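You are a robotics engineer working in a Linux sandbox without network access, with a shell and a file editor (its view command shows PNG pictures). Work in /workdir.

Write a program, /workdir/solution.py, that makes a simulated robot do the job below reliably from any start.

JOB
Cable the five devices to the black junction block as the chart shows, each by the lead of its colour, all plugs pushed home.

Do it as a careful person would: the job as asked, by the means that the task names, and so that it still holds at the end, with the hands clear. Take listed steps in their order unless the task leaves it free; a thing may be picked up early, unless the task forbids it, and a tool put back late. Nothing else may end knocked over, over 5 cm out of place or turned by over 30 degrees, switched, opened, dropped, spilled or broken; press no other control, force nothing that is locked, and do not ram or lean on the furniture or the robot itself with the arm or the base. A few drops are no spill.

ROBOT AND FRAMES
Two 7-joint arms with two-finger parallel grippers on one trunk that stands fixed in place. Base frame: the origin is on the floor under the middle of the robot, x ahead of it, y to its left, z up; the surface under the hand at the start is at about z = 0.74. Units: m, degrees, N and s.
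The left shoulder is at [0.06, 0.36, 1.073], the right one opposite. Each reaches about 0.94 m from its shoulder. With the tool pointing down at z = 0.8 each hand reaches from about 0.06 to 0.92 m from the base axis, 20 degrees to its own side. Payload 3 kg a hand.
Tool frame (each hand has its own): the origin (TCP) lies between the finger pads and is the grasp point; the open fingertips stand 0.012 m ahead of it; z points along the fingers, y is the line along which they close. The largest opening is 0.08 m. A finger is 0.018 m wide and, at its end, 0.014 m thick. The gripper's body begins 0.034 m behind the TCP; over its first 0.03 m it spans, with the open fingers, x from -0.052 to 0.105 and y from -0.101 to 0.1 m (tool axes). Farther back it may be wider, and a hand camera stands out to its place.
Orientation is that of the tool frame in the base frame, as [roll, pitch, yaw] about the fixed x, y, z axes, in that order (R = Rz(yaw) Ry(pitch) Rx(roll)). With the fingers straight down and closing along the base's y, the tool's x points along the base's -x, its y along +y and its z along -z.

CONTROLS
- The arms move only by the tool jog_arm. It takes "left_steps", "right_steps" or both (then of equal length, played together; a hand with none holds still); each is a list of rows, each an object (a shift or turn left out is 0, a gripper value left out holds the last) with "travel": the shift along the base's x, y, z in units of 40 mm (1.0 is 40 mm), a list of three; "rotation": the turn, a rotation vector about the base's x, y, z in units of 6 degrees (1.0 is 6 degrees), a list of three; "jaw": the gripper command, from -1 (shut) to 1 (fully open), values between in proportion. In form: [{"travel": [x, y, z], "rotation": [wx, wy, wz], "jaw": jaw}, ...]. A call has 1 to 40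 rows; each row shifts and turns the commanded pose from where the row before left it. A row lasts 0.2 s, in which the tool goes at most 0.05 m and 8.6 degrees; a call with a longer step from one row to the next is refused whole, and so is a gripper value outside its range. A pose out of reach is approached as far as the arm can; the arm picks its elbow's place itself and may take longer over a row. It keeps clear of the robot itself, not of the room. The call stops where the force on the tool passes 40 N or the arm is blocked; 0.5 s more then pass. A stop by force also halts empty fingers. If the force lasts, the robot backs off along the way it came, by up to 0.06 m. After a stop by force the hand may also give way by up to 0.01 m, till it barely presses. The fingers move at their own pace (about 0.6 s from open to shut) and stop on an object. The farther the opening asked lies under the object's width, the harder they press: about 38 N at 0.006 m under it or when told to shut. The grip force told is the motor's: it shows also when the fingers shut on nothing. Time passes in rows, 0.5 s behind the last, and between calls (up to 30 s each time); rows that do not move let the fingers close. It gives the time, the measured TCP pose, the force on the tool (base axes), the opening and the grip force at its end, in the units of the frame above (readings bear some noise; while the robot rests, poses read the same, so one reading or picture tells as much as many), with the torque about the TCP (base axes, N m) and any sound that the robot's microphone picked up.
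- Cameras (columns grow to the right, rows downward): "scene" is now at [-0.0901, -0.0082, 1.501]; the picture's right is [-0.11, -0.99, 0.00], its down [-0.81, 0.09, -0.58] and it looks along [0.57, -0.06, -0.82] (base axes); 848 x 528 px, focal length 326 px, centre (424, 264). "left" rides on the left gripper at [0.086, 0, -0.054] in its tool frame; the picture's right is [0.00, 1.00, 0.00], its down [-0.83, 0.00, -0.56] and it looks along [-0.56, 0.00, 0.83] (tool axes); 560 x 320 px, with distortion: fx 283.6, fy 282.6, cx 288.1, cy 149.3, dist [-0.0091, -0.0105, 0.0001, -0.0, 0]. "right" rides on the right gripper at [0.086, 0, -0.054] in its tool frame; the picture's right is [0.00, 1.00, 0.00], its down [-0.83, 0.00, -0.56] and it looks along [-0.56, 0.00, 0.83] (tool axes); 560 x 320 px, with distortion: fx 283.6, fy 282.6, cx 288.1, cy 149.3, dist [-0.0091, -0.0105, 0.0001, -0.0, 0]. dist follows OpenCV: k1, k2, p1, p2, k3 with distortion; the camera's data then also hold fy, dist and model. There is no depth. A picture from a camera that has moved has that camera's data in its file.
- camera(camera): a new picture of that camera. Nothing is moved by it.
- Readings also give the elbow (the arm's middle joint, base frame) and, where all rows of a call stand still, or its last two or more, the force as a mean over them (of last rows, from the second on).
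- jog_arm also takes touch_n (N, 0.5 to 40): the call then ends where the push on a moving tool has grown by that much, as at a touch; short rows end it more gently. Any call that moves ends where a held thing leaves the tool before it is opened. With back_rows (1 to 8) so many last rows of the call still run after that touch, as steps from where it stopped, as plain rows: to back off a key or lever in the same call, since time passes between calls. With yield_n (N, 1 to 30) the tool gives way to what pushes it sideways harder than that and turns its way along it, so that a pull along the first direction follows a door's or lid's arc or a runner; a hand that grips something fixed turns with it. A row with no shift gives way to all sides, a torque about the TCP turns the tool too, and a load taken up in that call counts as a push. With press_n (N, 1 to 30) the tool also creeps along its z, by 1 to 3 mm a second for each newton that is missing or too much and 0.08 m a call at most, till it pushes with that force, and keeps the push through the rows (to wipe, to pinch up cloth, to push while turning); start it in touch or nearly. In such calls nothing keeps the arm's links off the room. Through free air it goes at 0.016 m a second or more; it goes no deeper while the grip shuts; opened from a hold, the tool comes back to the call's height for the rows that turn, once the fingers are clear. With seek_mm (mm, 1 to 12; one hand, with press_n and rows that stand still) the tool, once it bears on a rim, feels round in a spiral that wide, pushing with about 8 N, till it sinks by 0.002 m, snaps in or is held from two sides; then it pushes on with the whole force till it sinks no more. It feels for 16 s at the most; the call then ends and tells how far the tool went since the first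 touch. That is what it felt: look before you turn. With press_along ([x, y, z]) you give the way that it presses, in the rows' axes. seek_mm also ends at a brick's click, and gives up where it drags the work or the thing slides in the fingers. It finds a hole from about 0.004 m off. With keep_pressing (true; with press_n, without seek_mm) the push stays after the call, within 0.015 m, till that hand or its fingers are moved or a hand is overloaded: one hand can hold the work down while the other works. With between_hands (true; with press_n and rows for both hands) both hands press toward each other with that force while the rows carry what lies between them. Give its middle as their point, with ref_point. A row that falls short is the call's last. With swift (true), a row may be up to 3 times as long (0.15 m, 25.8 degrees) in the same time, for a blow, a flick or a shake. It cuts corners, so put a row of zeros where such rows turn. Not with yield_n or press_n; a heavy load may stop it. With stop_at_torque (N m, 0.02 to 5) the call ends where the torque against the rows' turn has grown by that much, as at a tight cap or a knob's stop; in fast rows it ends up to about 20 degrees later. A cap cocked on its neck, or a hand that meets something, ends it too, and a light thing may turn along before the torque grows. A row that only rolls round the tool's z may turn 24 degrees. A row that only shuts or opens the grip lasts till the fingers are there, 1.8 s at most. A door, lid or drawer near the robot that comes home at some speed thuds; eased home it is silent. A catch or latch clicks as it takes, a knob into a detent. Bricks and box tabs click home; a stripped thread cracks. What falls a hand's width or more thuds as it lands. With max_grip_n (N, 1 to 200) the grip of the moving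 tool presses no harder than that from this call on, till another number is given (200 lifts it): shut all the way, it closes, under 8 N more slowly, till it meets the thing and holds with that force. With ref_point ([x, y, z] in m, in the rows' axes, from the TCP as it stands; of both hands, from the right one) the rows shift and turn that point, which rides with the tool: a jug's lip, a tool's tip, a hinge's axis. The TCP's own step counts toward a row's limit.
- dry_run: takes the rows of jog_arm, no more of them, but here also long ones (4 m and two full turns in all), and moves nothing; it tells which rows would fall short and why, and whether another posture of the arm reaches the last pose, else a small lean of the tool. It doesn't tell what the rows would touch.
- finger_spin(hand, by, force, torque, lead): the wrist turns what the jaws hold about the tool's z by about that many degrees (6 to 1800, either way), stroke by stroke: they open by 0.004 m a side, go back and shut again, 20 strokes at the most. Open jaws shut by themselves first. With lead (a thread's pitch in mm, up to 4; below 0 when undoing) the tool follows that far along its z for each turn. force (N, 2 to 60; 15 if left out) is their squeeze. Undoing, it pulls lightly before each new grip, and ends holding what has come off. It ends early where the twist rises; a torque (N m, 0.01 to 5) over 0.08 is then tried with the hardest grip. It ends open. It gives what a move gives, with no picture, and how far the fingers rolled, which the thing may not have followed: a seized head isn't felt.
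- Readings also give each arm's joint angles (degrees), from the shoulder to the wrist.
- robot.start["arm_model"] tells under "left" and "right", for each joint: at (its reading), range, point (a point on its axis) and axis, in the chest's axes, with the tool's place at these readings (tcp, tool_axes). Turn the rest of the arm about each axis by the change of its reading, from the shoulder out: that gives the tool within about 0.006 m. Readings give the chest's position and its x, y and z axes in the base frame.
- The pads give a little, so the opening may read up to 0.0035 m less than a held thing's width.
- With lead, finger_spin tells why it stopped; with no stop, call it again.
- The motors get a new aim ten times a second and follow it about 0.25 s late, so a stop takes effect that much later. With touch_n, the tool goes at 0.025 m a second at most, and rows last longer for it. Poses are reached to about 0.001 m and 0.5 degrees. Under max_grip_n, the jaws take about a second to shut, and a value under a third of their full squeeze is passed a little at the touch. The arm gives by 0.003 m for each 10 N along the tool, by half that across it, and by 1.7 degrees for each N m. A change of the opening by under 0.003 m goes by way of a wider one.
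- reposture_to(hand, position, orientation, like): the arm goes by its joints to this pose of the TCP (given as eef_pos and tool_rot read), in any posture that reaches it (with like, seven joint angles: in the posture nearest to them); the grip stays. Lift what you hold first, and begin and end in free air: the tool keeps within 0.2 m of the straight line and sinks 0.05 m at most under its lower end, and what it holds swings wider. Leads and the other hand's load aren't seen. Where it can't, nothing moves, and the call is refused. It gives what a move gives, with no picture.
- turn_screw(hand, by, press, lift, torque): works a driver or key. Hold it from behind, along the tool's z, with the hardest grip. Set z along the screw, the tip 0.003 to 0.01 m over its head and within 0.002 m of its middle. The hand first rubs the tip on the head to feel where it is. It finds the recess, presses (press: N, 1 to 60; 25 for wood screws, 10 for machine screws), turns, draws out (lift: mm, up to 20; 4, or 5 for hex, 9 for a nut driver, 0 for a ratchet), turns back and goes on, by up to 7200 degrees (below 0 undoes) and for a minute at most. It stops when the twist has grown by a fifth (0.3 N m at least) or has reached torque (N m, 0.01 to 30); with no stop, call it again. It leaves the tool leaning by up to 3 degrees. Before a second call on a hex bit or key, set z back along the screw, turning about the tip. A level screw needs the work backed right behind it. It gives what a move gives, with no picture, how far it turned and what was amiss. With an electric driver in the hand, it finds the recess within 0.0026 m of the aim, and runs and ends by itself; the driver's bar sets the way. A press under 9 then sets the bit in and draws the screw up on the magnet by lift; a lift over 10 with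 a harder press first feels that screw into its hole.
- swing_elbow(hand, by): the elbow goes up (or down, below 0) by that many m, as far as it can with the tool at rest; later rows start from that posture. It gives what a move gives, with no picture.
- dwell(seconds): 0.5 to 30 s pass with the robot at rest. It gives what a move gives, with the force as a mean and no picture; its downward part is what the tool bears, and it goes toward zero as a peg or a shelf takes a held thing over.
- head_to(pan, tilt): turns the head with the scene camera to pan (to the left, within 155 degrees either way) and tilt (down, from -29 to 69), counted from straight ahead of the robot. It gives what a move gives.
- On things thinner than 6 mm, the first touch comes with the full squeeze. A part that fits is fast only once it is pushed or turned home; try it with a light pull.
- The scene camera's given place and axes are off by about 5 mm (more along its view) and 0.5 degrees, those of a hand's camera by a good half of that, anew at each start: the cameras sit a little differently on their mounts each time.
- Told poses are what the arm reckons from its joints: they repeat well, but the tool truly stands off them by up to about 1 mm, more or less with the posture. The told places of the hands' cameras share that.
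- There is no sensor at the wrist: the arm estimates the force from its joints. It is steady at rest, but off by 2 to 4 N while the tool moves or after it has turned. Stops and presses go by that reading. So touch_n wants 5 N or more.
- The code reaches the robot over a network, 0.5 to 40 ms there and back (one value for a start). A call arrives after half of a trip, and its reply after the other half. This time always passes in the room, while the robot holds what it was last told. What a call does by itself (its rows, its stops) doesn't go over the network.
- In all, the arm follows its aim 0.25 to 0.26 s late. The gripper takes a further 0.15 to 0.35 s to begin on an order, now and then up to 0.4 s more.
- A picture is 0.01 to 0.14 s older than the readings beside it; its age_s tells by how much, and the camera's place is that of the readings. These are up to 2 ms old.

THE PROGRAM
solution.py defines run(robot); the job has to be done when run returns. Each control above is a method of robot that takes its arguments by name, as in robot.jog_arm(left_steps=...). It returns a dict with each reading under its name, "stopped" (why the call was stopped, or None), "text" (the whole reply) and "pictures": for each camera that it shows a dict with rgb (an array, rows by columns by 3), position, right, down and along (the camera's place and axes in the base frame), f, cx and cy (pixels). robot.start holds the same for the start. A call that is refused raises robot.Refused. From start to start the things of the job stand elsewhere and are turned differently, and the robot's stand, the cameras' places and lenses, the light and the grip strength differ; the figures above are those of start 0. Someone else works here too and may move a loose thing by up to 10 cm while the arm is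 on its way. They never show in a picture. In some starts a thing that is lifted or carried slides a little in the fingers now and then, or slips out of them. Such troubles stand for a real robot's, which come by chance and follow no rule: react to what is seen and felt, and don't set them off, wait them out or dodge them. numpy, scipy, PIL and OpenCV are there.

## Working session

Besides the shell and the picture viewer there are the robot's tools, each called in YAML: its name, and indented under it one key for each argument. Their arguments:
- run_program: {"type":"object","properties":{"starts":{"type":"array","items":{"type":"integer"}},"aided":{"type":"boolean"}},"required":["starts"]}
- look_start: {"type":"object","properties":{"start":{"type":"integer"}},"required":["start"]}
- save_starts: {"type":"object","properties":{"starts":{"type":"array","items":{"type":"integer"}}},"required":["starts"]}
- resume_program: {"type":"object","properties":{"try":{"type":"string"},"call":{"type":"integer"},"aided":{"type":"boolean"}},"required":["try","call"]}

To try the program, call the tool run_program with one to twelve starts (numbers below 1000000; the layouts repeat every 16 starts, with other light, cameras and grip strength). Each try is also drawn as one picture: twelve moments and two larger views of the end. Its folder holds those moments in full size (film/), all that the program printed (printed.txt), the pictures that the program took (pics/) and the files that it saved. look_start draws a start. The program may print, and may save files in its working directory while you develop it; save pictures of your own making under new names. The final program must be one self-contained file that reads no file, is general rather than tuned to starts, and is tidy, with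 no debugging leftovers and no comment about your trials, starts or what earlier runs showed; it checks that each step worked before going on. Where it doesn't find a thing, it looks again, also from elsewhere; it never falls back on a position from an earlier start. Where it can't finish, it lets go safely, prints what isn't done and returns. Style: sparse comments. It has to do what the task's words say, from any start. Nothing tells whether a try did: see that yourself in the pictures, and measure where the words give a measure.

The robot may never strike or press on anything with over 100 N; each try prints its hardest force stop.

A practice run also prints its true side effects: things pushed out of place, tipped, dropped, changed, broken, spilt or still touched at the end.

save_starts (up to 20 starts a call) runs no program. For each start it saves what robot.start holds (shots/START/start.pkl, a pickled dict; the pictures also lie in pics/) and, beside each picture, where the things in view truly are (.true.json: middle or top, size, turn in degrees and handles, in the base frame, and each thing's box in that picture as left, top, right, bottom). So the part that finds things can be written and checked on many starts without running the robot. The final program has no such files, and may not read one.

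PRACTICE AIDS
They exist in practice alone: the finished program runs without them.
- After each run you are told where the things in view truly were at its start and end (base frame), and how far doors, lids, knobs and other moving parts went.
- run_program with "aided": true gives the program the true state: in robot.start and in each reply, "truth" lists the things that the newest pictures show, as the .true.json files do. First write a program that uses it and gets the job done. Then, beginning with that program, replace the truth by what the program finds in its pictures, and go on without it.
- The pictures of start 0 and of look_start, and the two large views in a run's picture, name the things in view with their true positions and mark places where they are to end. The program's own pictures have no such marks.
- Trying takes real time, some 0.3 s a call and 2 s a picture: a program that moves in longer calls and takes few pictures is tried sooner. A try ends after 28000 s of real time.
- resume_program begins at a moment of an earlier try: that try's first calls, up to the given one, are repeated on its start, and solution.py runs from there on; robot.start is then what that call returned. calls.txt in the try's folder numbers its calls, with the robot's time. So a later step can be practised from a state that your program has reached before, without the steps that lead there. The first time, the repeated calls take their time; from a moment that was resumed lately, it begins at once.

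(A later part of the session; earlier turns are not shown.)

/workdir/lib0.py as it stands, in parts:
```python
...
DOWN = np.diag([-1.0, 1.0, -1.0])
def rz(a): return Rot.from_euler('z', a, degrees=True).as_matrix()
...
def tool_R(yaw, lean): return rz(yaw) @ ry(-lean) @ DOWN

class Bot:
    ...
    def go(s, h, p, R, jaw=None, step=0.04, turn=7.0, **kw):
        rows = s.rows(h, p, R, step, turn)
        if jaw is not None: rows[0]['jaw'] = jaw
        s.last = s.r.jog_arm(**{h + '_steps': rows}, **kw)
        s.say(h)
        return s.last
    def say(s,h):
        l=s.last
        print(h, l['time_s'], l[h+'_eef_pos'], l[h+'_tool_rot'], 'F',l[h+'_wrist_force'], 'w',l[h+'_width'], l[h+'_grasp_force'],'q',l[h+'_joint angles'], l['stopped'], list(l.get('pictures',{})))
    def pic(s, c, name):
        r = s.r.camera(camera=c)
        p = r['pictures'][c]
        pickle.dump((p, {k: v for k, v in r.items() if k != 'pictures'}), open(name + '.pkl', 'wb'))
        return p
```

View /workdir/tmp/a.png

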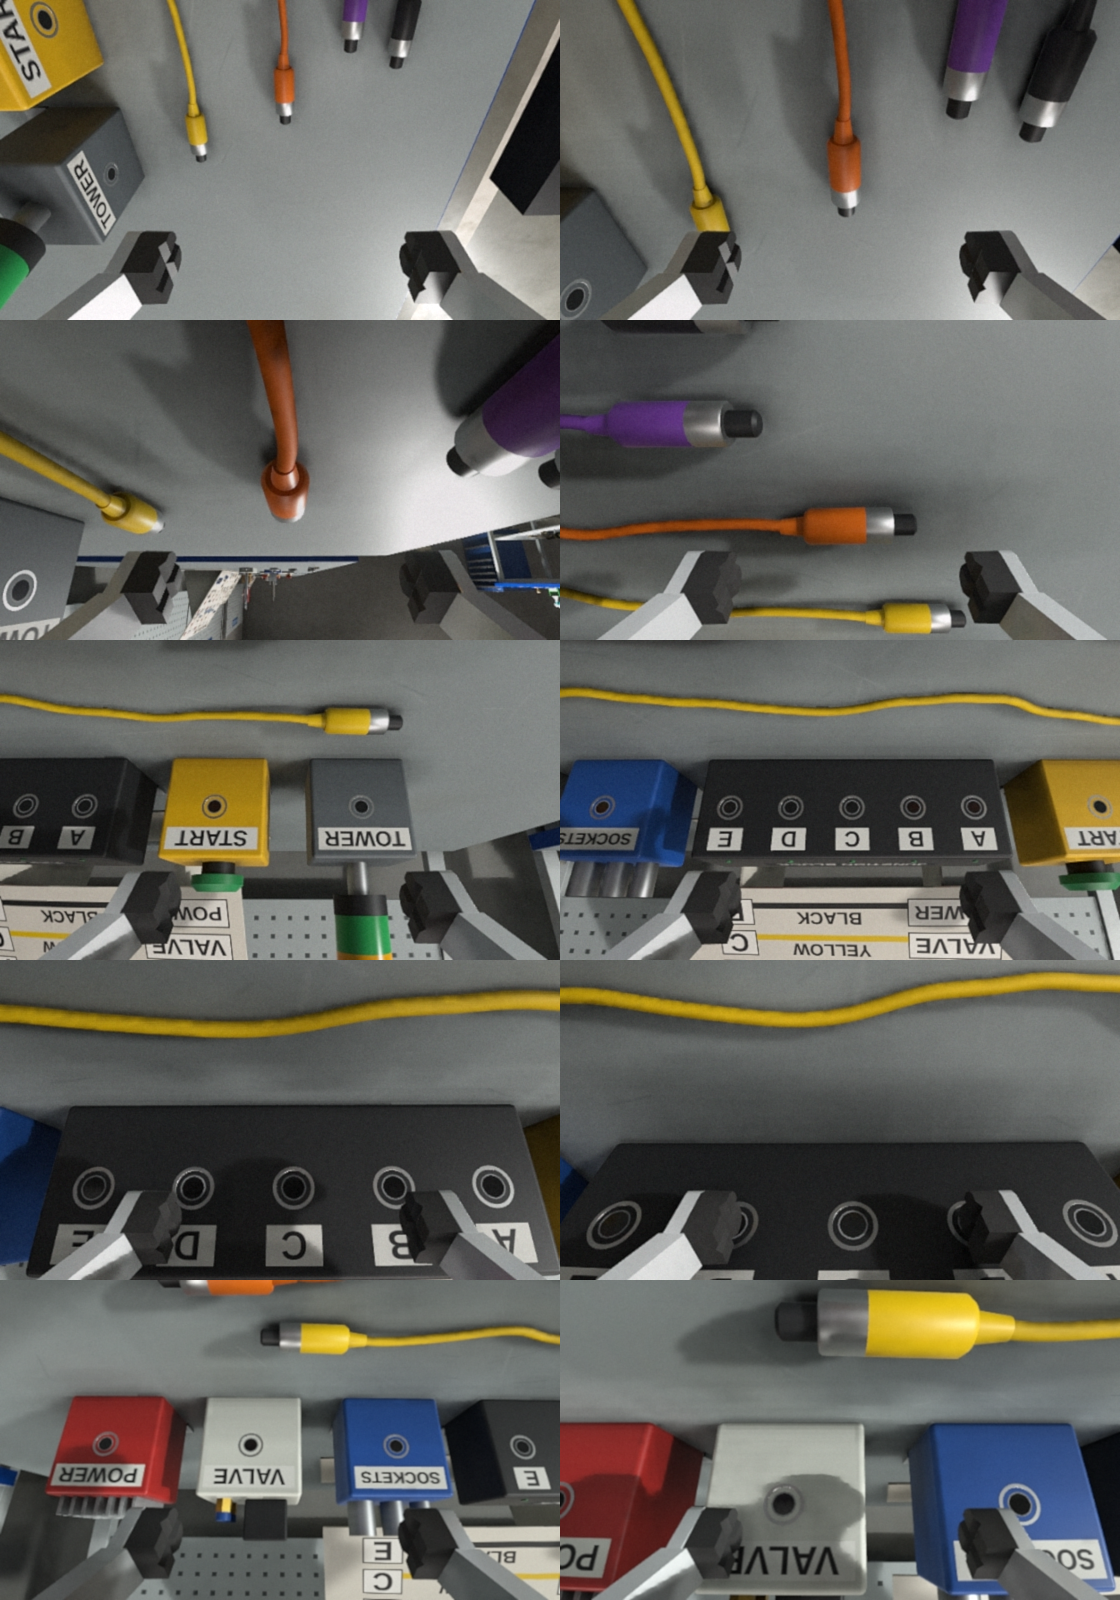

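View /workdir/tmp/b.png

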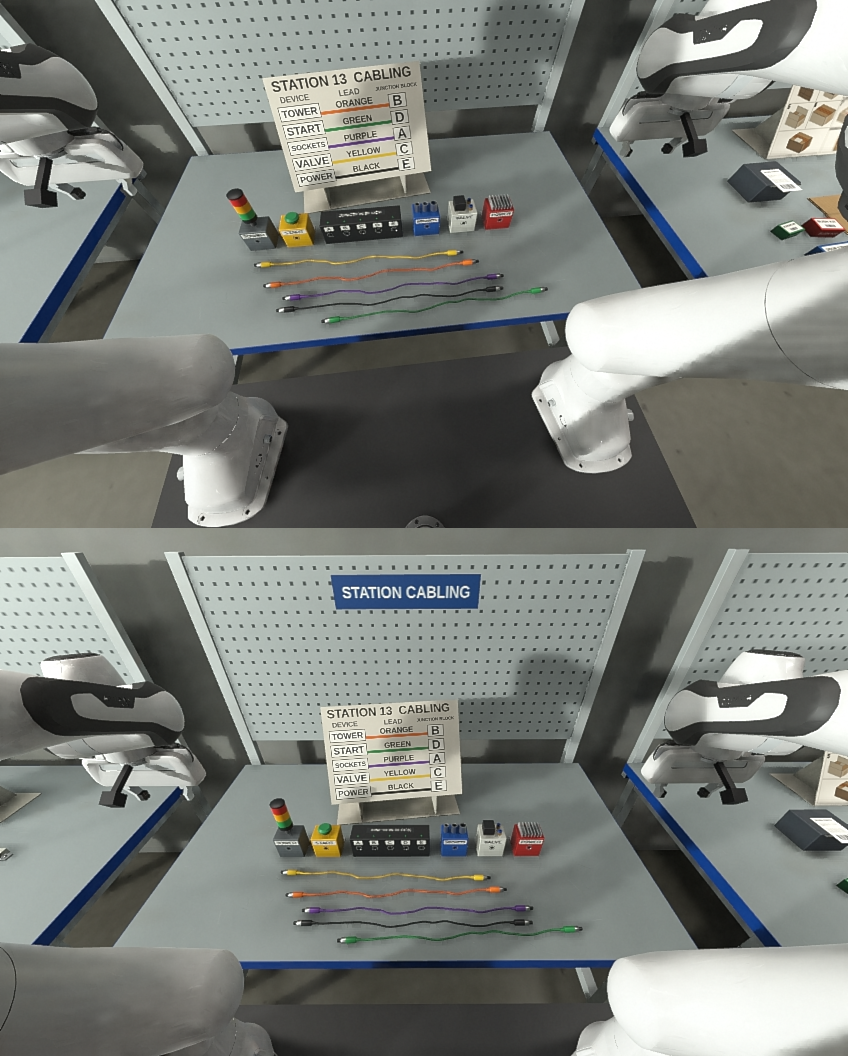

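View /workdir/runs/003_start0/film.png

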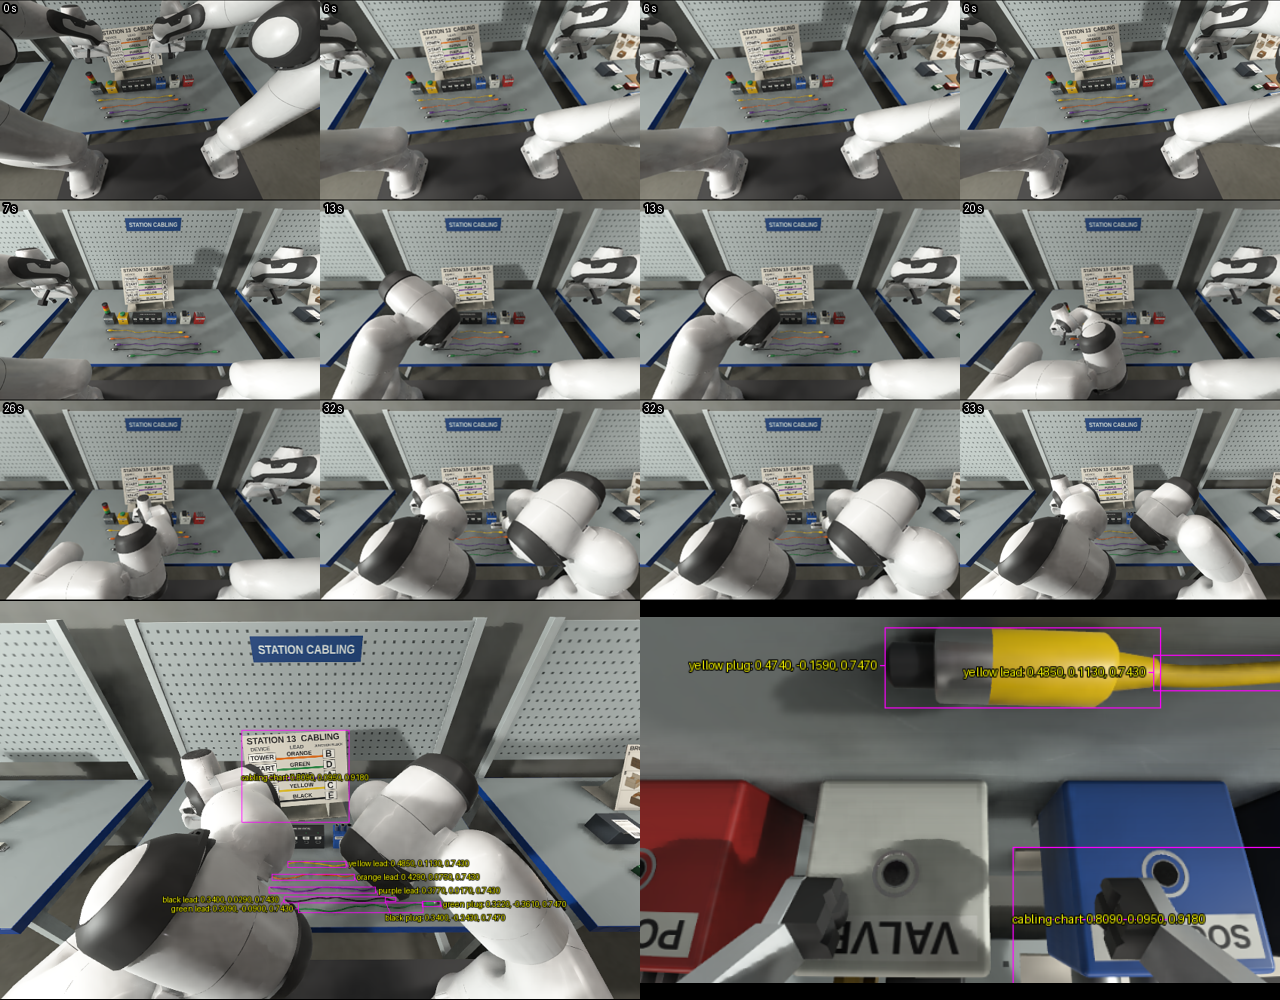

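```bash
cd /workdir; cat > tools.py <<'EOF'
import pickle,cv2,numpy as np
from scipy.spatial.transform import Rotation as Rot
def L(run,n): return pickle.load(open(f'runs/{run}/{n}.pkl','rb'))
def K(p): return np.array([[p['f'],0,p['cx']],[0,p.get('fy',p['f']),p['cy']],[0,0,1.]])
def ray(p,uv):
    x=cv2.undistortPoints(np.array([[uv]],float),K(p),np.array(p.get('dist',np.zeros(5)),float))[0,0]
    d=x[0]*np.array(p['right'])+x[1]*np.array(p['down'])+np.array(p['along'])
    return np.array(p['position']),d/np.linalg.norm(d)
def tri(rays):
    A=np.zeros((3,3));b=np.zeros(3)
    for o,d in rays:
        M=np.eye(3)-np.outer(d,d);A+=M;b+=M@o
    x=np.linalg.solve(A,b)
    return x,[np.linalg.norm(np.cross(x-o,d)) for o,d in rays]
def onz(p,uv,z):
    o,d=ray(p,uv);return o+d*(z-o[2])/d[2]
def onx(p,uv,x):
    o,d=ray(p,uv);return o+d*(x-o[0])/d[0]
def zoom(im,box,k,name):
    x0,y0,x1,y1=box
    c=cv2.resize(im[y0:y1,x0:x1],None,fx=k,fy=k,interpolation=cv2.INTER_CUBIC)
    if name: cv2.imwrite(name,c[:,:,::-1])
    return c
EOF
python3 -c "
from tools import *
np.set_printoptions(precision=4,suppress=True)
R='003_start0'
s1,s2,s3,s4,s5,s6=[L(R,'s%d'%i)[0] for i in range(1,7)]
print('C',tri([ray(s2,(291,166)),ray(s3,(293,226)),ray(s4,(293,265))]))
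print('A',tri([ray(s1,(85,165)),ray(s2,(413,166)),ray(s3,(492,224)),ray(s4,(527,260))]))
print('E',tri([ray(s2,(170,166)),ray(s3,(93,227)),ray(s4,(57,262))]))
print('START',tri([ray(s1,(214,166)),ray(s2,(540,166))]))
print('valve',tri([ray(s5,(251,164)),ray(s6,(223,224))]))
print('sockets',tri([ray(s5,(396,165)),ray(s6,(460,224))]))
print('JB bottom left',tri([ray(s2,(434,120)),ray(s3,(515,146)),ray(s4,(520,183))]))
print('JB bottom right',tri([ray(s2,(152,119)),ray(s3,(72,146)),ray(s4,(62,183))]))
print('JB top right',tri([ray(s2,(132,216)),ray(s3,(27,312))]))
x=0.568
for n,p,uv in [('tower',s1,(360,166)),('tower top',s1,(360,222)),('start top',s1,(214,222)),('start l',s1,(163,190)),('start r',s1,(268,190)),('power',s5,(105,163)),('valve',s5,(251,164)),('valvetop',s5,(251,216)),('JBtop',s2,(290,218))]: print(n,onx(p,uv,x))
p4=L(R,'p4')[0]
for uv in [(357,203),(334,203),(306,203),(244,205),(222,205),(280,187),(280,222),(345,193),(345,213)]: print(uv,onz(p4,uv,0.7475))
a=zoom(s4['rgb'],(233,215,353,315),5,None);b=zoom(s6['rgb'],(400,170,520,270),5,None)
c=zoom(p4['rgb'],(0,60,240,160),5,None)
cv2.imwrite('tmp/a.png',np.vstack([np.hstack([a,b]),c])[:,:,::-1])
"
```

```text
C (array([0.5561, 0.1023, 0.7817]), [np.float64(0.001318284758728708), np.float64(0.0004282836823257786), np.float64(0.0008993199664077485)])
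A (array([0.552 , 0.194 , 0.7822]), [np.float64(0.00030279308529177455), np.float64(0.0003754492147166736), np.float64(0.0003285183931737333), np.float64(0.0006477292729542313)])
E (array([0.5538, 0.0092, 0.7822]), [np.float64(0.0009656378057031605), np.float64(0.0005182685166669529), np.float64(0.0006430346236198127)])
START (array([0.5523, 0.2922, 0.7823]), [np.float64(9.104469125395632e-05), np.float64(9.104469125401512e-05)])
valve (array([ 0.5479, -0.1985,  0.7818]), [np.float64(0.0002107448488038555), np.float64(0.00021074484880375307)])
sockets (array([ 0.5506, -0.0908,  0.7815]), [np.float64(0.0003895015496200772), np.float64(0.0003895015496200101)])
JB bottom left (array([0.556 , 0.2188, 0.7415]), [np.float64(0.0002535207506425445), np.float64(0.0008844470722021955), np.float64(0.0010060937515843917)])
JB bottom right (array([ 0.5552, -0.0126,  0.7411]), [np.float64(0.0007792037753572582), np.float64(0.0004307319321252682), np.float64(0.0005718246927017285)])
JB top right (array([ 0.5547, -0.0134,  0.8189]), [np.float64(0.0001481340598198262), np.float64(0.00014813405982003634)])
tower [0.568  0.4064 0.7773]
tower top [0.568  0.4025 0.8219]
start top [0.568 0.292 0.822]
start l [0.568  0.2495 0.7974]
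start r [0.568  0.3322 0.7973]
power [ 0.568  -0.32    0.7752]
valve [ 0.568  -0.2011  0.7754]
valvetop [ 0.568  -0.199   0.8169]
JBtop [0.568  0.1006 0.8185]
(357, 203) [0.4205 0.3784 0.7475]
(334, 203) [0.4205 0.3685 0.7475]
(306, 203) [0.4205 0.3566 0.7475]
(244, 205) [0.4217 0.33   0.7475]
(222, 205) [0.4217 0.3206 0.7475]
(280, 187) [0.4114 0.3456 0.7475]
(280, 222) [0.4324 0.3453 0.7475]
(345, 193) [0.4147 0.3726 0.7475]
(345, 213) [0.4266 0.3739 0.7475]
```

View /workdir/tmp/a.png

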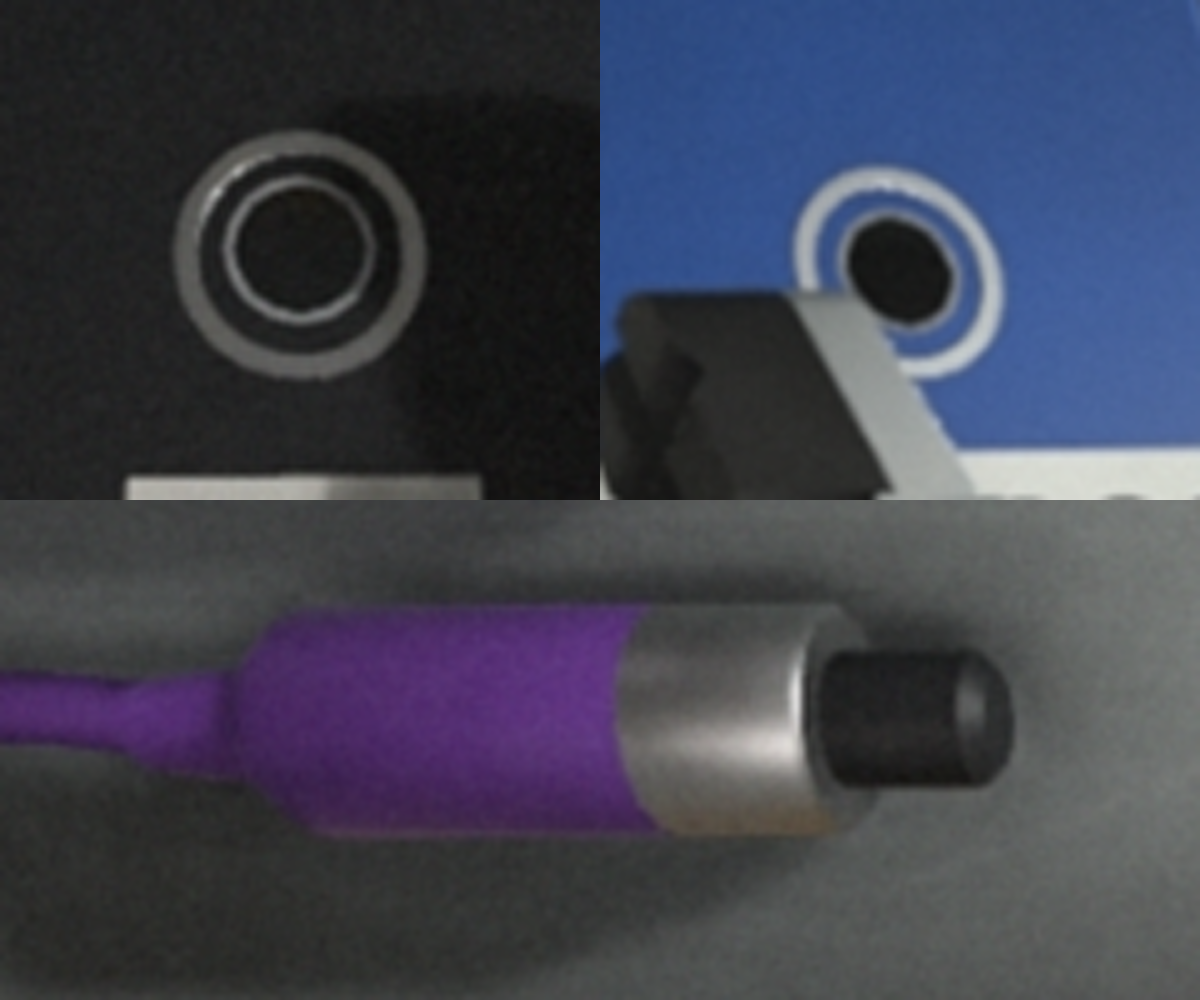

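```bash
cd /workdir; cat lib0.py > solution.py; cat >> solution.py <<'EOF'

def run(robot):
    b = Bot(robot)
    b.go('left', [0.45, 0.45, 1.08], DOWN)
    h='right'; lean=15
    yaw=-92
    d=rz(yaw)[:,0]
    g=np.array([0.474,-0.159,0.7548])-0.008*d
    R=tool_R(yaw,lean)
    b.go(h, g+[0,0,0.08], R, jaw=0.0)
    b.pic(h,'p1')
    b.go(h, g+[0,0,0.03], R, jaw=-0.15)
    b.pic(h,'p2')
    b.go(h, g, R, step=0.01)
    b.pic(h,'p3')
    b.last=robot.jog_arm(right_steps=[dict(jaw=-1)]); b.say(h)
    b.pic(h,'p4')
    b.go(h, g+[0,0,0.06], R, step=0.02)
    b.pic(h,'p5')
    R=tool_R(0,lean)
    S=np.array([0.549,-0.1985,0.782])
    off=np.array([-0.036,0,0.0073])
    b.go(h, S+off+[-0.04,0,0.02], R, step=0.02)
    b.pic(h,'p6')
    b.go(h, S+off+[-0.015,0,-0.018], R, step=0.02)
    b.pic(h,'p7')
    b.go(h, S+off+[-0.01,0,0], R, step=0.02)
    b.pic(h,'p8')
    b.go('left', [0.47, 0.02, 0.95], tool_R(-90,0))
    b.go('left', [0.49, -0.04, 0.82], tool_R(-90,20))
    b.pic('left','q1')
    b.pic('scene','sc')
    for i in range(14):
        r=b.last=robot.jog_arm(right_steps=[dict(travel=[0.05,0,0]),{},{}]); b.say(h)
        print([l for l in r['text'].split('\n') if 'sound' in l or 'heard' in l], [k for k in r if not k.startswith(('left','right'))])
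        if r['stopped'] or r['right_wrist_force'][0]<-25: break
    b.pic('left','q2')
    print(r['text'])
    print(b.r.camera(camera='left')['truth'])
EOF
```

```text
(no output)
```

run_program:
  starts: [0]
  aided: true

```text
start 0: the program ran to its end; ended at 36 s after 37 calls; force stops 2, the hardest at 49 N; side effects: none; picture: runs/004_start0/film.png
truly, at the start (base frame, m): orange lead middle [0.429, 0.075, 0.743]; orange plug middle [0.422, 0.347, 0.747], turned -179.0 degrees; orange plug middle [0.435, -0.197, 0.747], turned -179.0 degrees; green lead middle [0.309, -0.09, 0.743]; green plug middle [0.297, 0.182, 0.747], turned -177.0 degrees; green plug middle [0.322, -0.361, 0.747], turned -177.0 degrees; purple lead middle [0.377, 0.017, 0.743]; purple plug middle [0.376, 0.289, 0.747], turned -180.0 degrees; purple plug middle [0.379, -0.255, 0.747], turned -180.0 degrees; yellow lead middle [0.485, 0.113, 0.743]; yellow plug middle [0.495, 0.384, 0.747], turned 178.0 degrees; yellow plug middle [0.474, -0.159, 0.747], turned 178.0 degrees; black lead middle [0.34, 0.029, 0.743]; black plug middle [0.341, 0.301, 0.747], turned 180.0 degrees; black plug middle [0.34, -0.243, 0.747], turned 180.0 degrees; cabling chart middle [0.809, 0.095, 0.918], turned -83.0 degrees
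truly, at the end (base frame, m): orange lead middle [0.429, 0.075, 0.743]; orange plug middle [0.422, 0.347, 0.747], turned -179.0 degrees; orange plug middle [0.435, -0.197, 0.747], turned -179.0 degrees; green lead middle [0.309, -0.09, 0.743]; green plug middle [0.297, 0.182, 0.747], turned -177.0 degrees; green plug middle [0.322, -0.361, 0.747], turned -177.0 degrees; purple lead middle [0.377, 0.017, 0.743]; purple plug middle [0.376, 0.289, 0.747], turned -180.0 degrees; purple plug middle [0.379, -0.255, 0.747], turned -180.0 degrees; yellow lead middle [0.485, 0.113, 0.743]; yellow plug middle [0.495, 0.384, 0.747], turned 178.0 degrees; yellow plug middle [0.474, -0.159, 0.747], turned 178.0 degrees; black lead middle [0.34, 0.029, 0.743]; black plug middle [0.341, 0.301, 0.747], turned 180.0 degrees; black plug middle [0.34, -0.243, 0.747], turned 180.0 degrees; cabling chart middle [0.809, 0.095, 0.918], turned -83.0 degrees
st at 49 N
[{'name': 'orange lead', 'centre': [0.429, 0.075, 0.743], 'corners': [[0.434, -0.171, 0.747], [0.434, -0.171, 0.747], [0.423, 0.321, 0.747], [0.423, 0.321, 0.747]], 'top_z': 0.747}, {'name': 'orange plug', 'centre': [0.422, 0.347, 0.747], 'size': [0.015, 0.015, 0.056], 'yaw': -179.0, 'tilt': 90, 'foot_top_z': [0.74, 0.755]}, {'name': 'orange plug', 'centre': [0.435, -0.197, 0.747], 'size': [0.015, 0.015, 0.056], 'yaw': -179.0, 'tilt': 90, 'foot_top_z': [0.74, 0.755]}, {'name': 'green lead', 'centre': [0.309, -0.09, 0.743], 'corners': [[0.32, -0.335, 0.747], [0.32, -0.335, 0.747], [0.298, 0.156, 0.747], [0.298, 0.156, 0.747]], 'top_z': 0.747}, {'name': 'green plug', 'centre': [0.297, 0.182, 0.747], 'size': [0.015, 0.015, 0.056], 'yaw': -177.0, 'tilt': 90, 'foot_top_z': [0.74, 0.755]}, {'name': 'green plug', 'centre': [0.322, -0.361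, 0.747], 'size': [0.015, 0.015, 0.056], 'yaw': -177.0, 'tilt': 90, 'foot_top_z': [0.74, 0.755]}, {'name': 'purple lead', 'centre': [0.377, 0.017, 0.743], 'corners': [[0.379, -0.229, 0.747], [0.379, -0.229, 0.747], [0.376, 0.263, 0.747], [0.376, 0.263, 0.747]], 'top_z': 0.747}, {'name': 'purple plug', 'centre': [0.376, 0.289, 0.747], 'size': [0.015, 0.015, 0.056], 'yaw': -180.0, 'tilt': 90, 'foot_top_z': [0.74, 0.755]}, {'name': 'purple plug', 'centre': [0.379, -0.255, 0.747], 'size': [0.015, 0.015, 0.056], 'yaw': -180.0, 'tilt': 90, 'foot_top_z': [0.74, 0.755]}, {'name': 'yellow lead', 'centre': [0.485, 0.113, 0.743], 'corners': [[0.475, -0.133, 0.747], [0.494, 0.358, 0.747], [0.494, 0.358, 0.747], [0.475, -0.133, 0.747]], 'top_z': 0.747}, {'name': 'yellow plug', 'centre': [0.495, 0.384, 0.747], 'size': [0.015, 0.015, 0.056], 'yaw': 178.0, 'tilt': 90, 'foot_top_z': [0.74, 0.755]}, {'name': 'yellow plug', 'centre': [0.474, -0.159, 0.747], 'size': [0.015, 0.015, 0.056], 'yaw': 178.0, 'tilt': 90, 'foot_top_z': [0.74, 0.755]}, {'name': 'black lead', 'centre': [0.34, 0.029, 0.743], 'corners': [[0.34, -0.217, 0.747], [0.34, -0.217, 0.747], [0.341, 0.275, 0.747], [0.341, 0.275, 0.747]], 'top_z': 0.747}, {'name': 'black plug', 'centre': [0.341, 0.301, 0.747], 'size': [0.015, 0.015, 0.056], 'yaw': 180.0, 'tilt': 90, 'foot_top_z': [0.74, 0.755]}, {'name': 'black plug', 'centre': [0.34, -0.243, 0.747], 'size': [0.015, 0.015, 0.056], 'yaw': 180.0, 'tilt': 90, 'foot_top_z': [0.74, 0.755]}, {'name': 'cabling chart', 'centre': [0.809, 0.095, 0.918], 'size': [0.42, 0.193, 0.355], 'yaw': -83.0, 'tilt': 0, 'foot_top_z': [0.74, 1.095]}]
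```

```bash
cd /workdir; cut -c1-260 runs/004_start0/printed.txt | head -60; cat >> tools.py <<'EOF'
def sheet(run,names,out='tmp/a.png',cols=2,flip=False):
    ims=[cv2.resize(L(run,n)[0]['rgb'],(560,320),interpolation=cv2.INTER_AREA) for n in names]
    while len(ims)%cols: ims.append(ims[0]*0)
    cv2.imwrite(out,np.vstack([np.hstack(ims[i:i+cols]) for i in range(0,len(ims),cols)])[:,:,::-1])
EOF
python3 -c "
from tools import *
sheet('004_start0','p1 p2 p3 p4 p5 p6 p7 p8 q1 q2'.split())"
```

```text
left 1.8 [0.4499, 0.4502, 1.0796] [-179.8, 0.2, 179.9] F [1.1, 1.4, 1.1] w 0.0799 0.1 q [-3.1, -26.8, -9.3, 144.2, -4.4, 62.2, -9.4] None []
right 5.3 [0.4749, -0.1516, 0.8345] [180.0, 14.8, 87.7] F [3.6, 0.8, 2.2] w 0.0401 0.0 q [80.0, 22.6, -47.7, 138.7, 7.9, 34.7, 118.7] None []
right 6.5 [0.4748, -0.1507, 0.7903] [179.6, 15.6, 88.3] F [2.2, -0.4, -0.5] w 0.055 0.0 q [79.5, 31.8, -44.6, 137.2, 19.0, 30.3, 111.9] stopped in row 2 (right hand): the force on the tool passed its limit at 40 N (the readings are from after the stop); the co
right 7.7 [0.478, -0.149, 0.7817] [174.3, 12.9, 86.3] F [1.5, -1.1, 1.7] w 0.0401 0.0 q [81.7, 34.1, -44.7, 139.3, 27.2, 22.5, 108.6] stopped in row 4 (right hand): the force on the tool passed its limit at 49 N (the readings are from after the stop); the comm
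right 9.1 [0.4782, -0.1488, 0.7836] [175.2, 13.4, 86.5] F [1.2, 0.2, 0.2] w 0.0 29.3 q [81.9, 34.1, -45.2, 138.6, 26.5, 24.4, 108.8] None []
right 10.2 [0.4736, -0.1507, 0.8146] [-179.8, 14.7, 88.3] F [1.6, -2.4, -1.2] w 0.0 29.4 q [90.3, 33.5, -55.2, 137.3, 28.0, 35.6, 104.7] None []
right 13.5 [0.4734, -0.1977, 0.8097] [-179.7, 15.5, 180.0] F [2.3, -0.4, -1.0] w 0.0 28.8 q [48.9, 17.5, -24.5, 155.0, -1.2, -4.8, 27.6] None []
right 14.7 [0.4977, -0.1992, 0.7701] [179.8, 14.9, 179.6] F [-0.1, -1.2, 0.3] w 0.0 29.2 q [36.7, 26.2, -14.4, 148.8, -2.3, -7.9, 27.1] None []
right 15.4 [0.5037, -0.199, 0.7893] [179.8, 14.9, -179.8] F [-1.1, -2.2, 0.8] w 0.0 29.2 q [37.1, 22.8, -15.4, 149.0, -2.8, -4.9, 26.2] None []
left 18.6 [0.4689, 0.0191, 0.9498] [-180.0, -0.4, 89.8] F [1.5, 3.0, 2.9] w 0.0799 0.0 q [28.5, 7.0, 11.4, 129.2, -2.4, 44.1, -48.6] None []
left 20.0 [0.4908, -0.0396, 0.8202] [180.0, 20.4, 90.3] F [2.7, 3.9, 2.3] w 0.0799 0.1 q [18.0, 29.9, 23.9, 127.0, 19.1, 13.2, -70.1] None []
right 21.2 [0.5056, -0.199, 0.7893] [179.7, 14.9, -179.9] F [0.3, -2.8, -1.1] w 0.0 29.4 q [36.8, 23.0, -15.2, 148.7, -2.8, -4.8, 26.1] None []
[] ['stopped', 'text', 'time_s', 'chest position', 'chest axes', 'head pan, tilt', 'stops so far', 'truth', 'pictures']
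right 22.4 [0.5076, -0.1981, 0.7892] [179.7, 14.9, -179.9] F [-1.3, -2.2, -0.4] w 0.0 28.7 q [36.6, 23.1, -15.0, 148.3, -2.8, -4.5, 26.1] None []
[] ['stopped', 'text', 'time_s', 'chest position', 'chest axes', 'head pan, tilt', 'stops so far', 'truth', 'pictures']
right 23.5 [0.5095, -0.1984, 0.7894] [179.7, 14.9, -179.9] F [0.0, -2.2, -0.1] w 0.0 29.1 q [36.3, 23.2, -14.9, 148.0, -2.9, -4.4, 26.0] None []
[] ['stopped', 'text', 'time_s', 'chest position', 'chest axes', 'head pan, tilt', 'stops so far', 'truth', 'pictures']
right 24.6 [0.5112, -0.199, 0.7892] [179.7, 14.9, -179.9] F [0.1, -1.5, -0.2] w 0.0 29.0 q [36.0, 23.3, -14.7, 147.6, -2.9, -4.2, 25.9] None []
[] ['stopped', 'text', 'time_s', 'chest position', 'chest axes', 'head pan, tilt', 'stops so far', 'truth', 'pictures']
right 25.8 [0.5135, -0.1989, 0.7893] [179.7, 14.9, -179.9] F [0.5, -0.8, 0.8] w 0.0 29.4 q [35.7, 23.5, -14.5, 147.3, -2.9, -4.1, 25.8] None []
[] ['stopped', 'text', 'time_s', 'chest position', 'chest axes', 'head pan, tilt', 'stops so far', 'truth', 'pictures']
right 26.9 [0.5157, -0.1981, 0.789] [179.7, 14.9, -179.9] F [0.0, -1.1, 0.2] w 0.0 28.9 q [35.5, 23.6, -14.4, 146.9, -2.9, -3.8, 25.8] None []
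[] ['stopped', 'text', 'time_s', 'chest position', 'chest axes', 'head pan, tilt', 'stops so far', 'truth', 'pictures']
right 28.0 [0.5175, -0.1983, 0.7894] [179.7, 15.0, -179.9] F [1.3, -0.8, 0.2] w 0.0 29.6 q [35.2, 23.8, -14.2, 146.6, -3.0, -3.7, 25.7] None []
[] ['stopped', 'text', 'time_s', 'chest position', 'chest axes', 'head pan, tilt', 'stops so far', 'truth', 'pictures']
right 29.2 [0.5195, -0.1987, 0.7893] [179.7, 14.9, -179.9] F [0.6, -0.6, -0.1] w 0.0 29.1 q [34.9, 23.9, -14.0, 146.3, -3.0, -3.5, 25.6] None []
[] ['stopped', 'text', 'time_s', 'chest position', 'chest axes', 'head pan, tilt', 'stops so far', 'truth', 'pictures']
right 30.3 [0.5215, -0.199, 0.7893] [179.7, 14.9, -179.9] F [0.9, -0.9, -0.3] w 0.0 28.6 q [34.5, 24.0, -13.8, 146.0, -3.0, -3.3, 25.4] None []
[] ['stopped', 'text', 'time_s', 'chest position', 'chest axes', 'head pan, tilt', 'stops so far', 'truth', 'pictures']
right 31.4 [0.5231, -0.1988, 0.7894] [179.7, 14.9, -179.9] F [-0.8, -0.4, -0.6] w 0.0 28.9 q [34.3, 24.1, -13.7, 145.7, -3.1, -3.2, 25.4] None []
[] ['stopped', 'text', 'time_s', 'chest position', 'chest axes', 'head pan, tilt', 'stops so far', 'truth', 'pictures']
right 32.5 [0.5257, -0.1987, 0.7891] [179.7, 14.9, -179.9] F [-1.0, -1.0, 0.8] w 0.0 28.8 q [34.0, 24.3, -13.5, 145.2, -3.1, -2.9, 25.3] None []
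[] ['stopped', 'text', 'time_s', 'chest position', 'chest axes', 'head pan, tilt', 'stops so far', 'truth', 'pictures']
right 33.7 [0.5273, -0.1988, 0.7892] [179.7, 14.9, -179.9] F [1.0, -1.5, 0.9] w 0.0 29.3 q [33.8, 24.4, -13.4, 145.0, -3.1, -2.8, 25.2] None []
[] ['stopped', 'text', 'time_s', 'chest position', 'chest axes', 'head pan, tilt', 'stops so far', 'truth', 'pictures']
right 34.8 [0.5287, -0.1989, 0.7892] [179.8, 15.2, -179.8] F [-1.4, -2.6, 1.4] w 0.0 28.7 q [34.0, 24.6, -13.6, 144.9, -3.1, -3.0, 25.2] None []
[] ['stopped', 'text', 'time_s', 'chest position', 'chest axes', 'head pan, tilt', 'stops so far', 'truth', 'pictures']
right 35.9 [0.5293, -0.1986, 0.7891] [179.7, 15.7, 180.0] F [-7.6, -3.9, 2.3] w 0.0 29.0 q [34.6, 24.8, -14.1, 144.9, -3.0, -3.7, 25.5] None []
[] ['stopped', 'text', 'time_s', 'chest position', 'chest axes', 'head pan, tilt', 'stops so far', 'truth', 'pictures']
time_s: 35.9
left_eef_pos: [0.4904, -0.0396, 0.8201]
left_tool_rot: [180.0, 20.5, 90.3]
left_wrist_force: [4.9, 3.4, 1.1]
left_mean force: [5.13, 3.35, 1.43]
left_ft_torque: [-0.47, 0.69, 0.54]
left_width: 0.0799
left_grasp_force: 0.0
left_joint angles: [17.9, 30.0, 24.0, 127.0, 19.2, 13.0, -70.2]
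left_elbow: [0.2621, 0.2601, 1.3091]
right_eef_pos: [0.5293, -0.1986, 0.7891]
right_tool_rot: [179.7, 15.7, 180.0]
right_wrist_force: [-7.6, -3.9, 2.3]
right_mean force: [-7.97, -4.12, 2.19]
right_ft_torque: [0.07, -0.29, 0.08]
right_width: 0.0
right_grasp_force: 29.0
right_joint angles: [34.6, 24.8, -14.1, 144.9, -3.0, -3.7, 25.5]
right_elbow: [0.2408, -0.2601, 1.3258]
right joints allow a turn about the tool's z of: [80.0, -290.0]
chest position: [-0.0003, 0.0001, 1.073]
```

View /workdir/tmp/a.png

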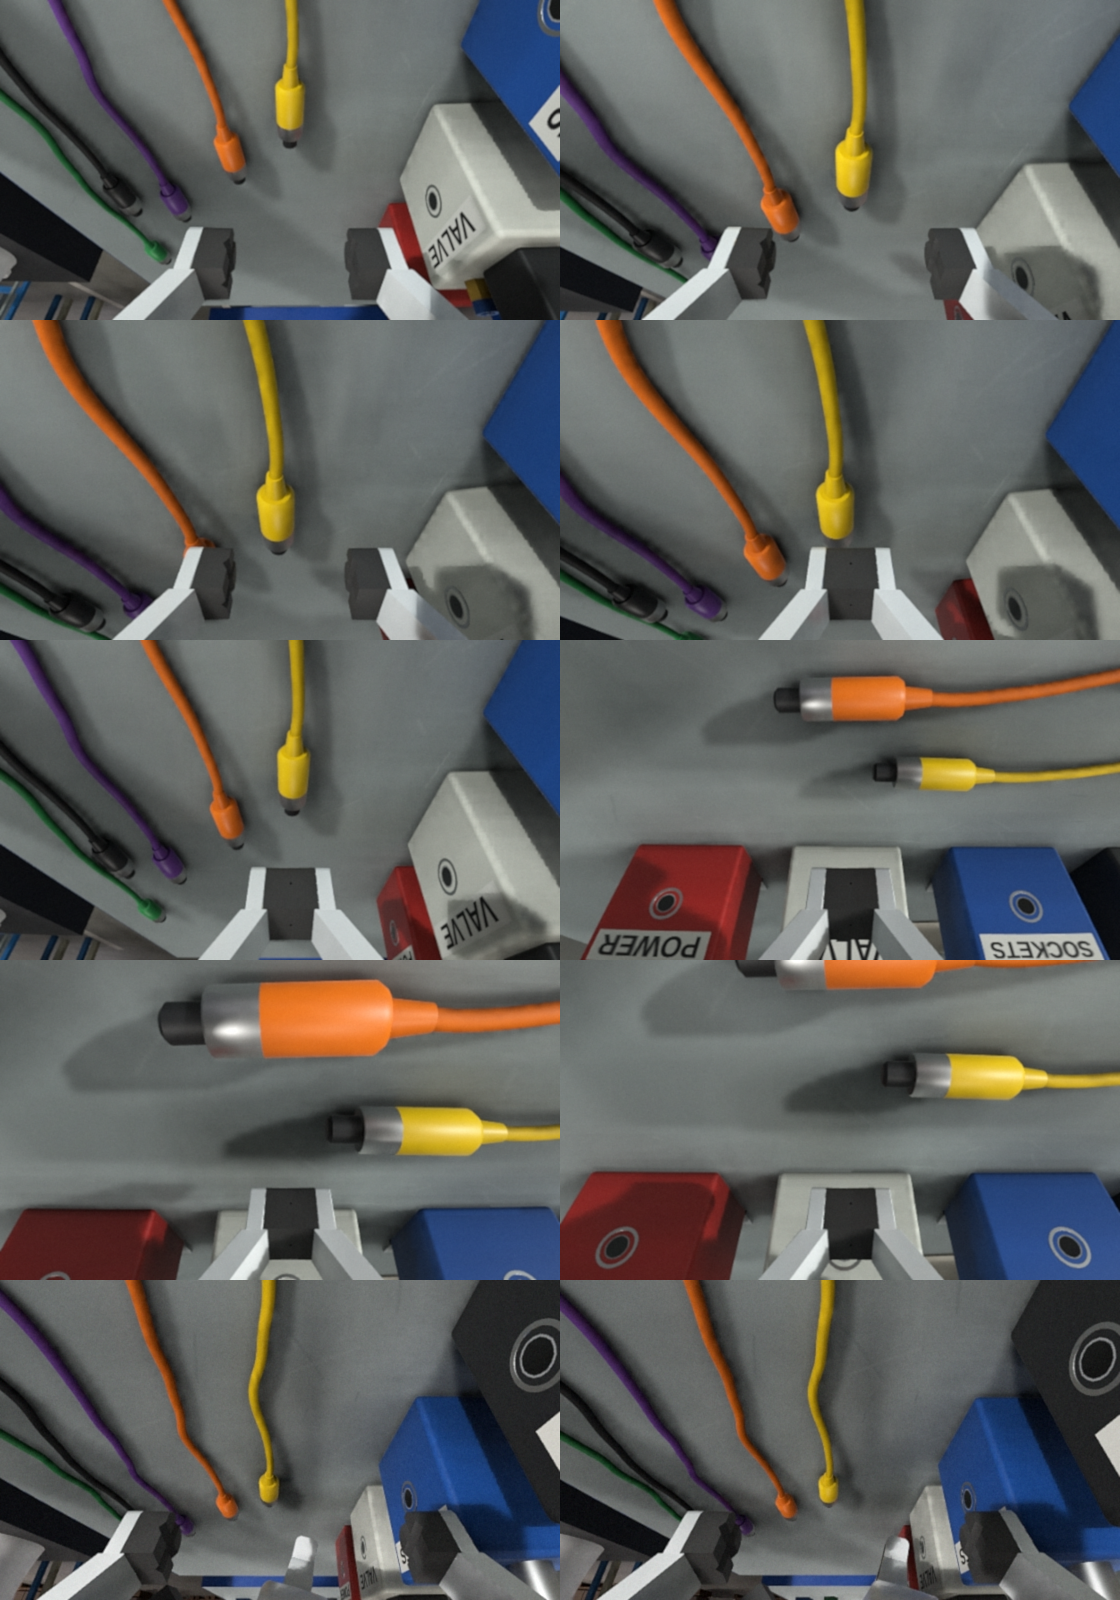

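```bash
cd /workdir; cat lib0.py > solution.py; cat >> solution.py <<'EOF'

def run(robot):
    b = Bot(robot)
    b.go('right', [0.5, -0.12, 1.0], DOWN, jaw=-0.3)
    b.go('left', [0.5, 0.22, 1.02], tool_R(-90,30))
    b.go('left', [0.5, 0.12, 1.0], tool_R(-90,56))
    b.pic('left','g1')
    b.go('left', [0.5, 0.12, 1.05], tool_R(-90,56))
    b.pic('left','g2')
    b.go('right', [0.5, -0.10, 1.0], tool_R(-90,0))
    b.pic('left','g3')
    b.go('left', [0.5, 0.12, 1.0], tool_R(-90,56))
    b.pic('left','g4')
    b.go('left', [0.45, 0.5, 1.08], DOWN)
    h='right'; lean=15
    yaw=-90
    d=rz(yaw)[:,0]
    g=np.array([0.379,-0.255,0.7548])-0.008*d
    R=tool_R(yaw,lean)
    b.go(h, g+[0,0,0.08], R, jaw=-0.3)
    b.pic(h,'p1')
    b.go(h, g+[0,0,0.03], R)
    b.pic(h,'p2')
    b.go(h, g, R, step=0.01,touch_n=8)
    b.pic(h,'p3')
    b.last=robot.jog_arm(right_steps=[dict(jaw=-1)]); b.say(h)
    b.pic(h,'p4')
    b.go(h, g+[0,0,0.06], R, step=0.02)
    b.pic(h,'p5')
    R=tool_R(0,lean)
    S=np.array([0.5506, -0.0908,  0.7815])
    off=np.array([-0.036,0,0.0073])
    b.go(h, S+off+[-0.04,0,0.02], R, step=0.02)
    b.pic(h,'p6')
    b.go(h, S+off+[-0.02,0,-0.012], R, step=0.02)
    b.pic(h,'p7')
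    b.go(h, S+off+[-0.008,0,0], R, step=0.02)
    b.pic(h,'p8')
    b.pic('scene','sc')
    b.go('left', [0.49, 0.2, 0.97], tool_R(-90,10))
    b.go('left', [0.49, 0.09, 0.87], tool_R(-90,35))
    b.pic('left','q1')
    for i in range(14):
        r=b.last=robot.jog_arm(right_steps=[dict(travel=[0.05,0,0]),{},{}]); b.say(h)
        print(r['right_ft_torque'],[l for l in r['text'].split('\n') if 'sound' in l or 'heard' in l], [k for k in r if not k.startswith(('left','right'))][5:])
        if r['stopped'] or r['right_wrist_force'][0]<-25: break
    b.pic('left','q2')
    print([t for t in b.r.camera(camera='scene')['truth'] if 'purple' in t['name']])
EOF
```

```text
(no output)
```

run_program:
  starts: [0]
  aided: true

```text
start 0: the program ran to its end; ended at 49 s after 47 calls; force stops 0; side effects: io purple lead b is still touched; picture: runs/005_start0/film.png
truly, at the start (base frame, m): orange lead middle [0.429, 0.075, 0.743]; orange plug middle [0.422, 0.347, 0.747], turned -179.0 degrees; orange plug middle [0.435, -0.197, 0.747], turned -179.0 degrees; green lead middle [0.309, -0.09, 0.743]; green plug middle [0.297, 0.182, 0.747], turned -177.0 degrees; green plug middle [0.322, -0.361, 0.747], turned -177.0 degrees; purple lead middle [0.377, 0.017, 0.743]; purple plug middle [0.376, 0.289, 0.747], turned -180.0 degrees; purple plug middle [0.379, -0.255, 0.747], turned -180.0 degrees; yellow lead middle [0.485, 0.113, 0.743]; yellow plug middle [0.495, 0.384, 0.747], turned 178.0 degrees; yellow plug middle [0.474, -0.159, 0.747], turned 178.0 degrees; black lead middle [0.34, 0.029, 0.743]; black plug middle [0.341, 0.301, 0.747], turned 180.0 degrees; black plug middle [0.34, -0.243, 0.747], turned 180.0 degrees; cabling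 chart middle [0.809, 0.095, 0.918], turned -83.0 degrees
truly, at the end (base frame, m): orange lead middle [0.429, 0.075, 0.743]; orange plug middle [0.422, 0.347, 0.747], turned -179.0 degrees; orange plug middle [0.435, -0.197, 0.747], turned -179.0 degrees; green lead middle [0.309, -0.09, 0.743]; green plug middle [0.297, 0.182, 0.747], turned -177.0 degrees; green plug middle [0.322, -0.361, 0.747], turned -177.0 degrees; purple lead middle [0.39, 0.078, 0.751]; purple plug middle [0.377, 0.337, 0.748], turned 174.0 degrees; purple plug middle [0.537, -0.09, 0.782], turned -90.0 degrees; yellow lead middle [0.485, 0.113, 0.743]; yellow plug middle [0.495, 0.384, 0.747], turned 178.0 degrees; yellow plug middle [0.474, -0.159, 0.747], turned 178.0 degrees; black lead middle [0.34, 0.029, 0.743]; black plug middle [0.341, 0.301, 0.748], turned 180.0 degrees; black plug middle [0.339, -0.243, 0.748], turned 180.0 degrees; cabling chart middle [0.809, 0.095, 0.918], turned -83.0 degrees
5, 49.8, 8.7, -1.8] None []
[0.22, 0.06, -0.3] [] ['head pan, tilt', 'truth', 'pictures']
right 40.2 [0.5186, -0.0903, 0.7889] [179.9, 15.2, 179.9] F [-1.5, -0.8, -0.8] w 0.0137 38.3 q [-107.2, -34.6, 147.6, 133.2, 49.8, 8.9, -1.9] None []
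[0.16, -0.09, -0.32] [] ['head pan, tilt', 'truth', 'pictures']
right 41.3 [0.5203, -0.0906, 0.7889] [179.9, 15.3, 179.8] F [-3.5, -0.7, 1.0] w 0.0137 38.1 q [-107.3, -34.7, 147.5, 133.0, 49.8, 9.0, -1.9] None []
[0.07, -0.15, -0.44] [] ['head pan, tilt', 'truth', 'pictures']
right 42.4 [0.5217, -0.0906, 0.7887] [179.9, 15.2, 179.9] F [-4.7, -0.5, 1.8] w 0.0137 38.3 q [-107.4, -34.8, 147.4, 132.9, 49.7, 9.2, -2.0] None []
[0.09, -0.04, -0.36] [] ['head pan, tilt', 'truth', 'pictures']
right 43.6 [0.5233, -0.0904, 0.7889] [179.9, 15.2, 179.8] F [-5.6, -1.2, 1.6] w 0.0137 38.2 q [-107.4, -35.0, 147.2, 132.6, 49.6, 9.4, -1.8] None []
[-0.02, -0.06, -0.42] [] ['head pan, tilt', 'truth', 'pictures']
right 44.7 [0.5244, -0.0906, 0.7887] [-180.0, 15.1, 179.8] F [-9.9, -3.4, 3.0] w 0.0137 38.4 q [-107.4, -35.2, 147.1, 132.3, 49.5, 9.7, -1.8] None []
[0.18, -0.05, -0.41] [] ['head pan, tilt', 'truth', 'pictures']
right 45.8 [0.5248, -0.0907, 0.789] [180.0, 15.0, 179.8] F [-10.9, -4.2, 2.7] w 0.0137 37.9 q [-107.4, -35.2, 147.0, 132.2, 49.4, 9.9, -1.7] None []
[0.13, -0.01, -0.36] [] ['head pan, tilt', 'truth', 'pictures']
right 47.0 [0.5283, -0.0905, 0.789] [180.0, 15.1, 179.8] F [-8.9, -3.4, 2.4] w 0.0137 38.4 q [-107.7, -35.5, 147.0, 131.7, 49.4, 10.1, -1.9] None []
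[0.04, 0.18, -0.37] ['heard: snap'] ['head pan, tilt', 'heard', 'truth', 'pictures']
right 48.1 [0.5293, -0.0904, 0.789] [180.0, 15.0, 179.8] F [-12.9, -4.3, 2.8] w 0.0137 38.3 q [-107.7, -35.6, 146.8, 131.5, 49.2, 10.4, -1.8] None []
[0.09, 0.13, -0.35] [] ['head pan, tilt', 'truth', 'pictures']
right 49.2 [0.5293, -0.0904, 0.789] [180.0, 14.8, 179.8] F [-17.6, -4.7, 4.3] w 0.0137 38.2 q [-107.7, -35.6, 146.8, 131.5, 49.2, 10.6, -1.8] None []
[0.09, 0.14, -0.37] [] ['head pan, tilt', 'truth', 'pictures']
[{'name': 'purple lead', 'centre': [0.39, 0.078, 0.751], 'corners': [[0.434, -0.077, 0.764], [0.511, -0.09, 0.781], [0.375, 0.311, 0.747], [0.375, 0.311, 0.747]], 'top_z': 0.781}, {'name': 'purple plug', 'centre': [0.377, 0.337, 0.748], 'size': [0.015, 0.015, 0.056], 'yaw': 174.0, 'tilt': 90, 'foot_top_z': [0.739, 0.756]}, {'name': 'purple plug', 'centre': [0.537, -0.09, 0.782], 'size': [0.015, 0.015, 0.056], 'yaw': -90.0, 'tilt': 91, 'foot_top_z': [0.774, 0.79]}]
```

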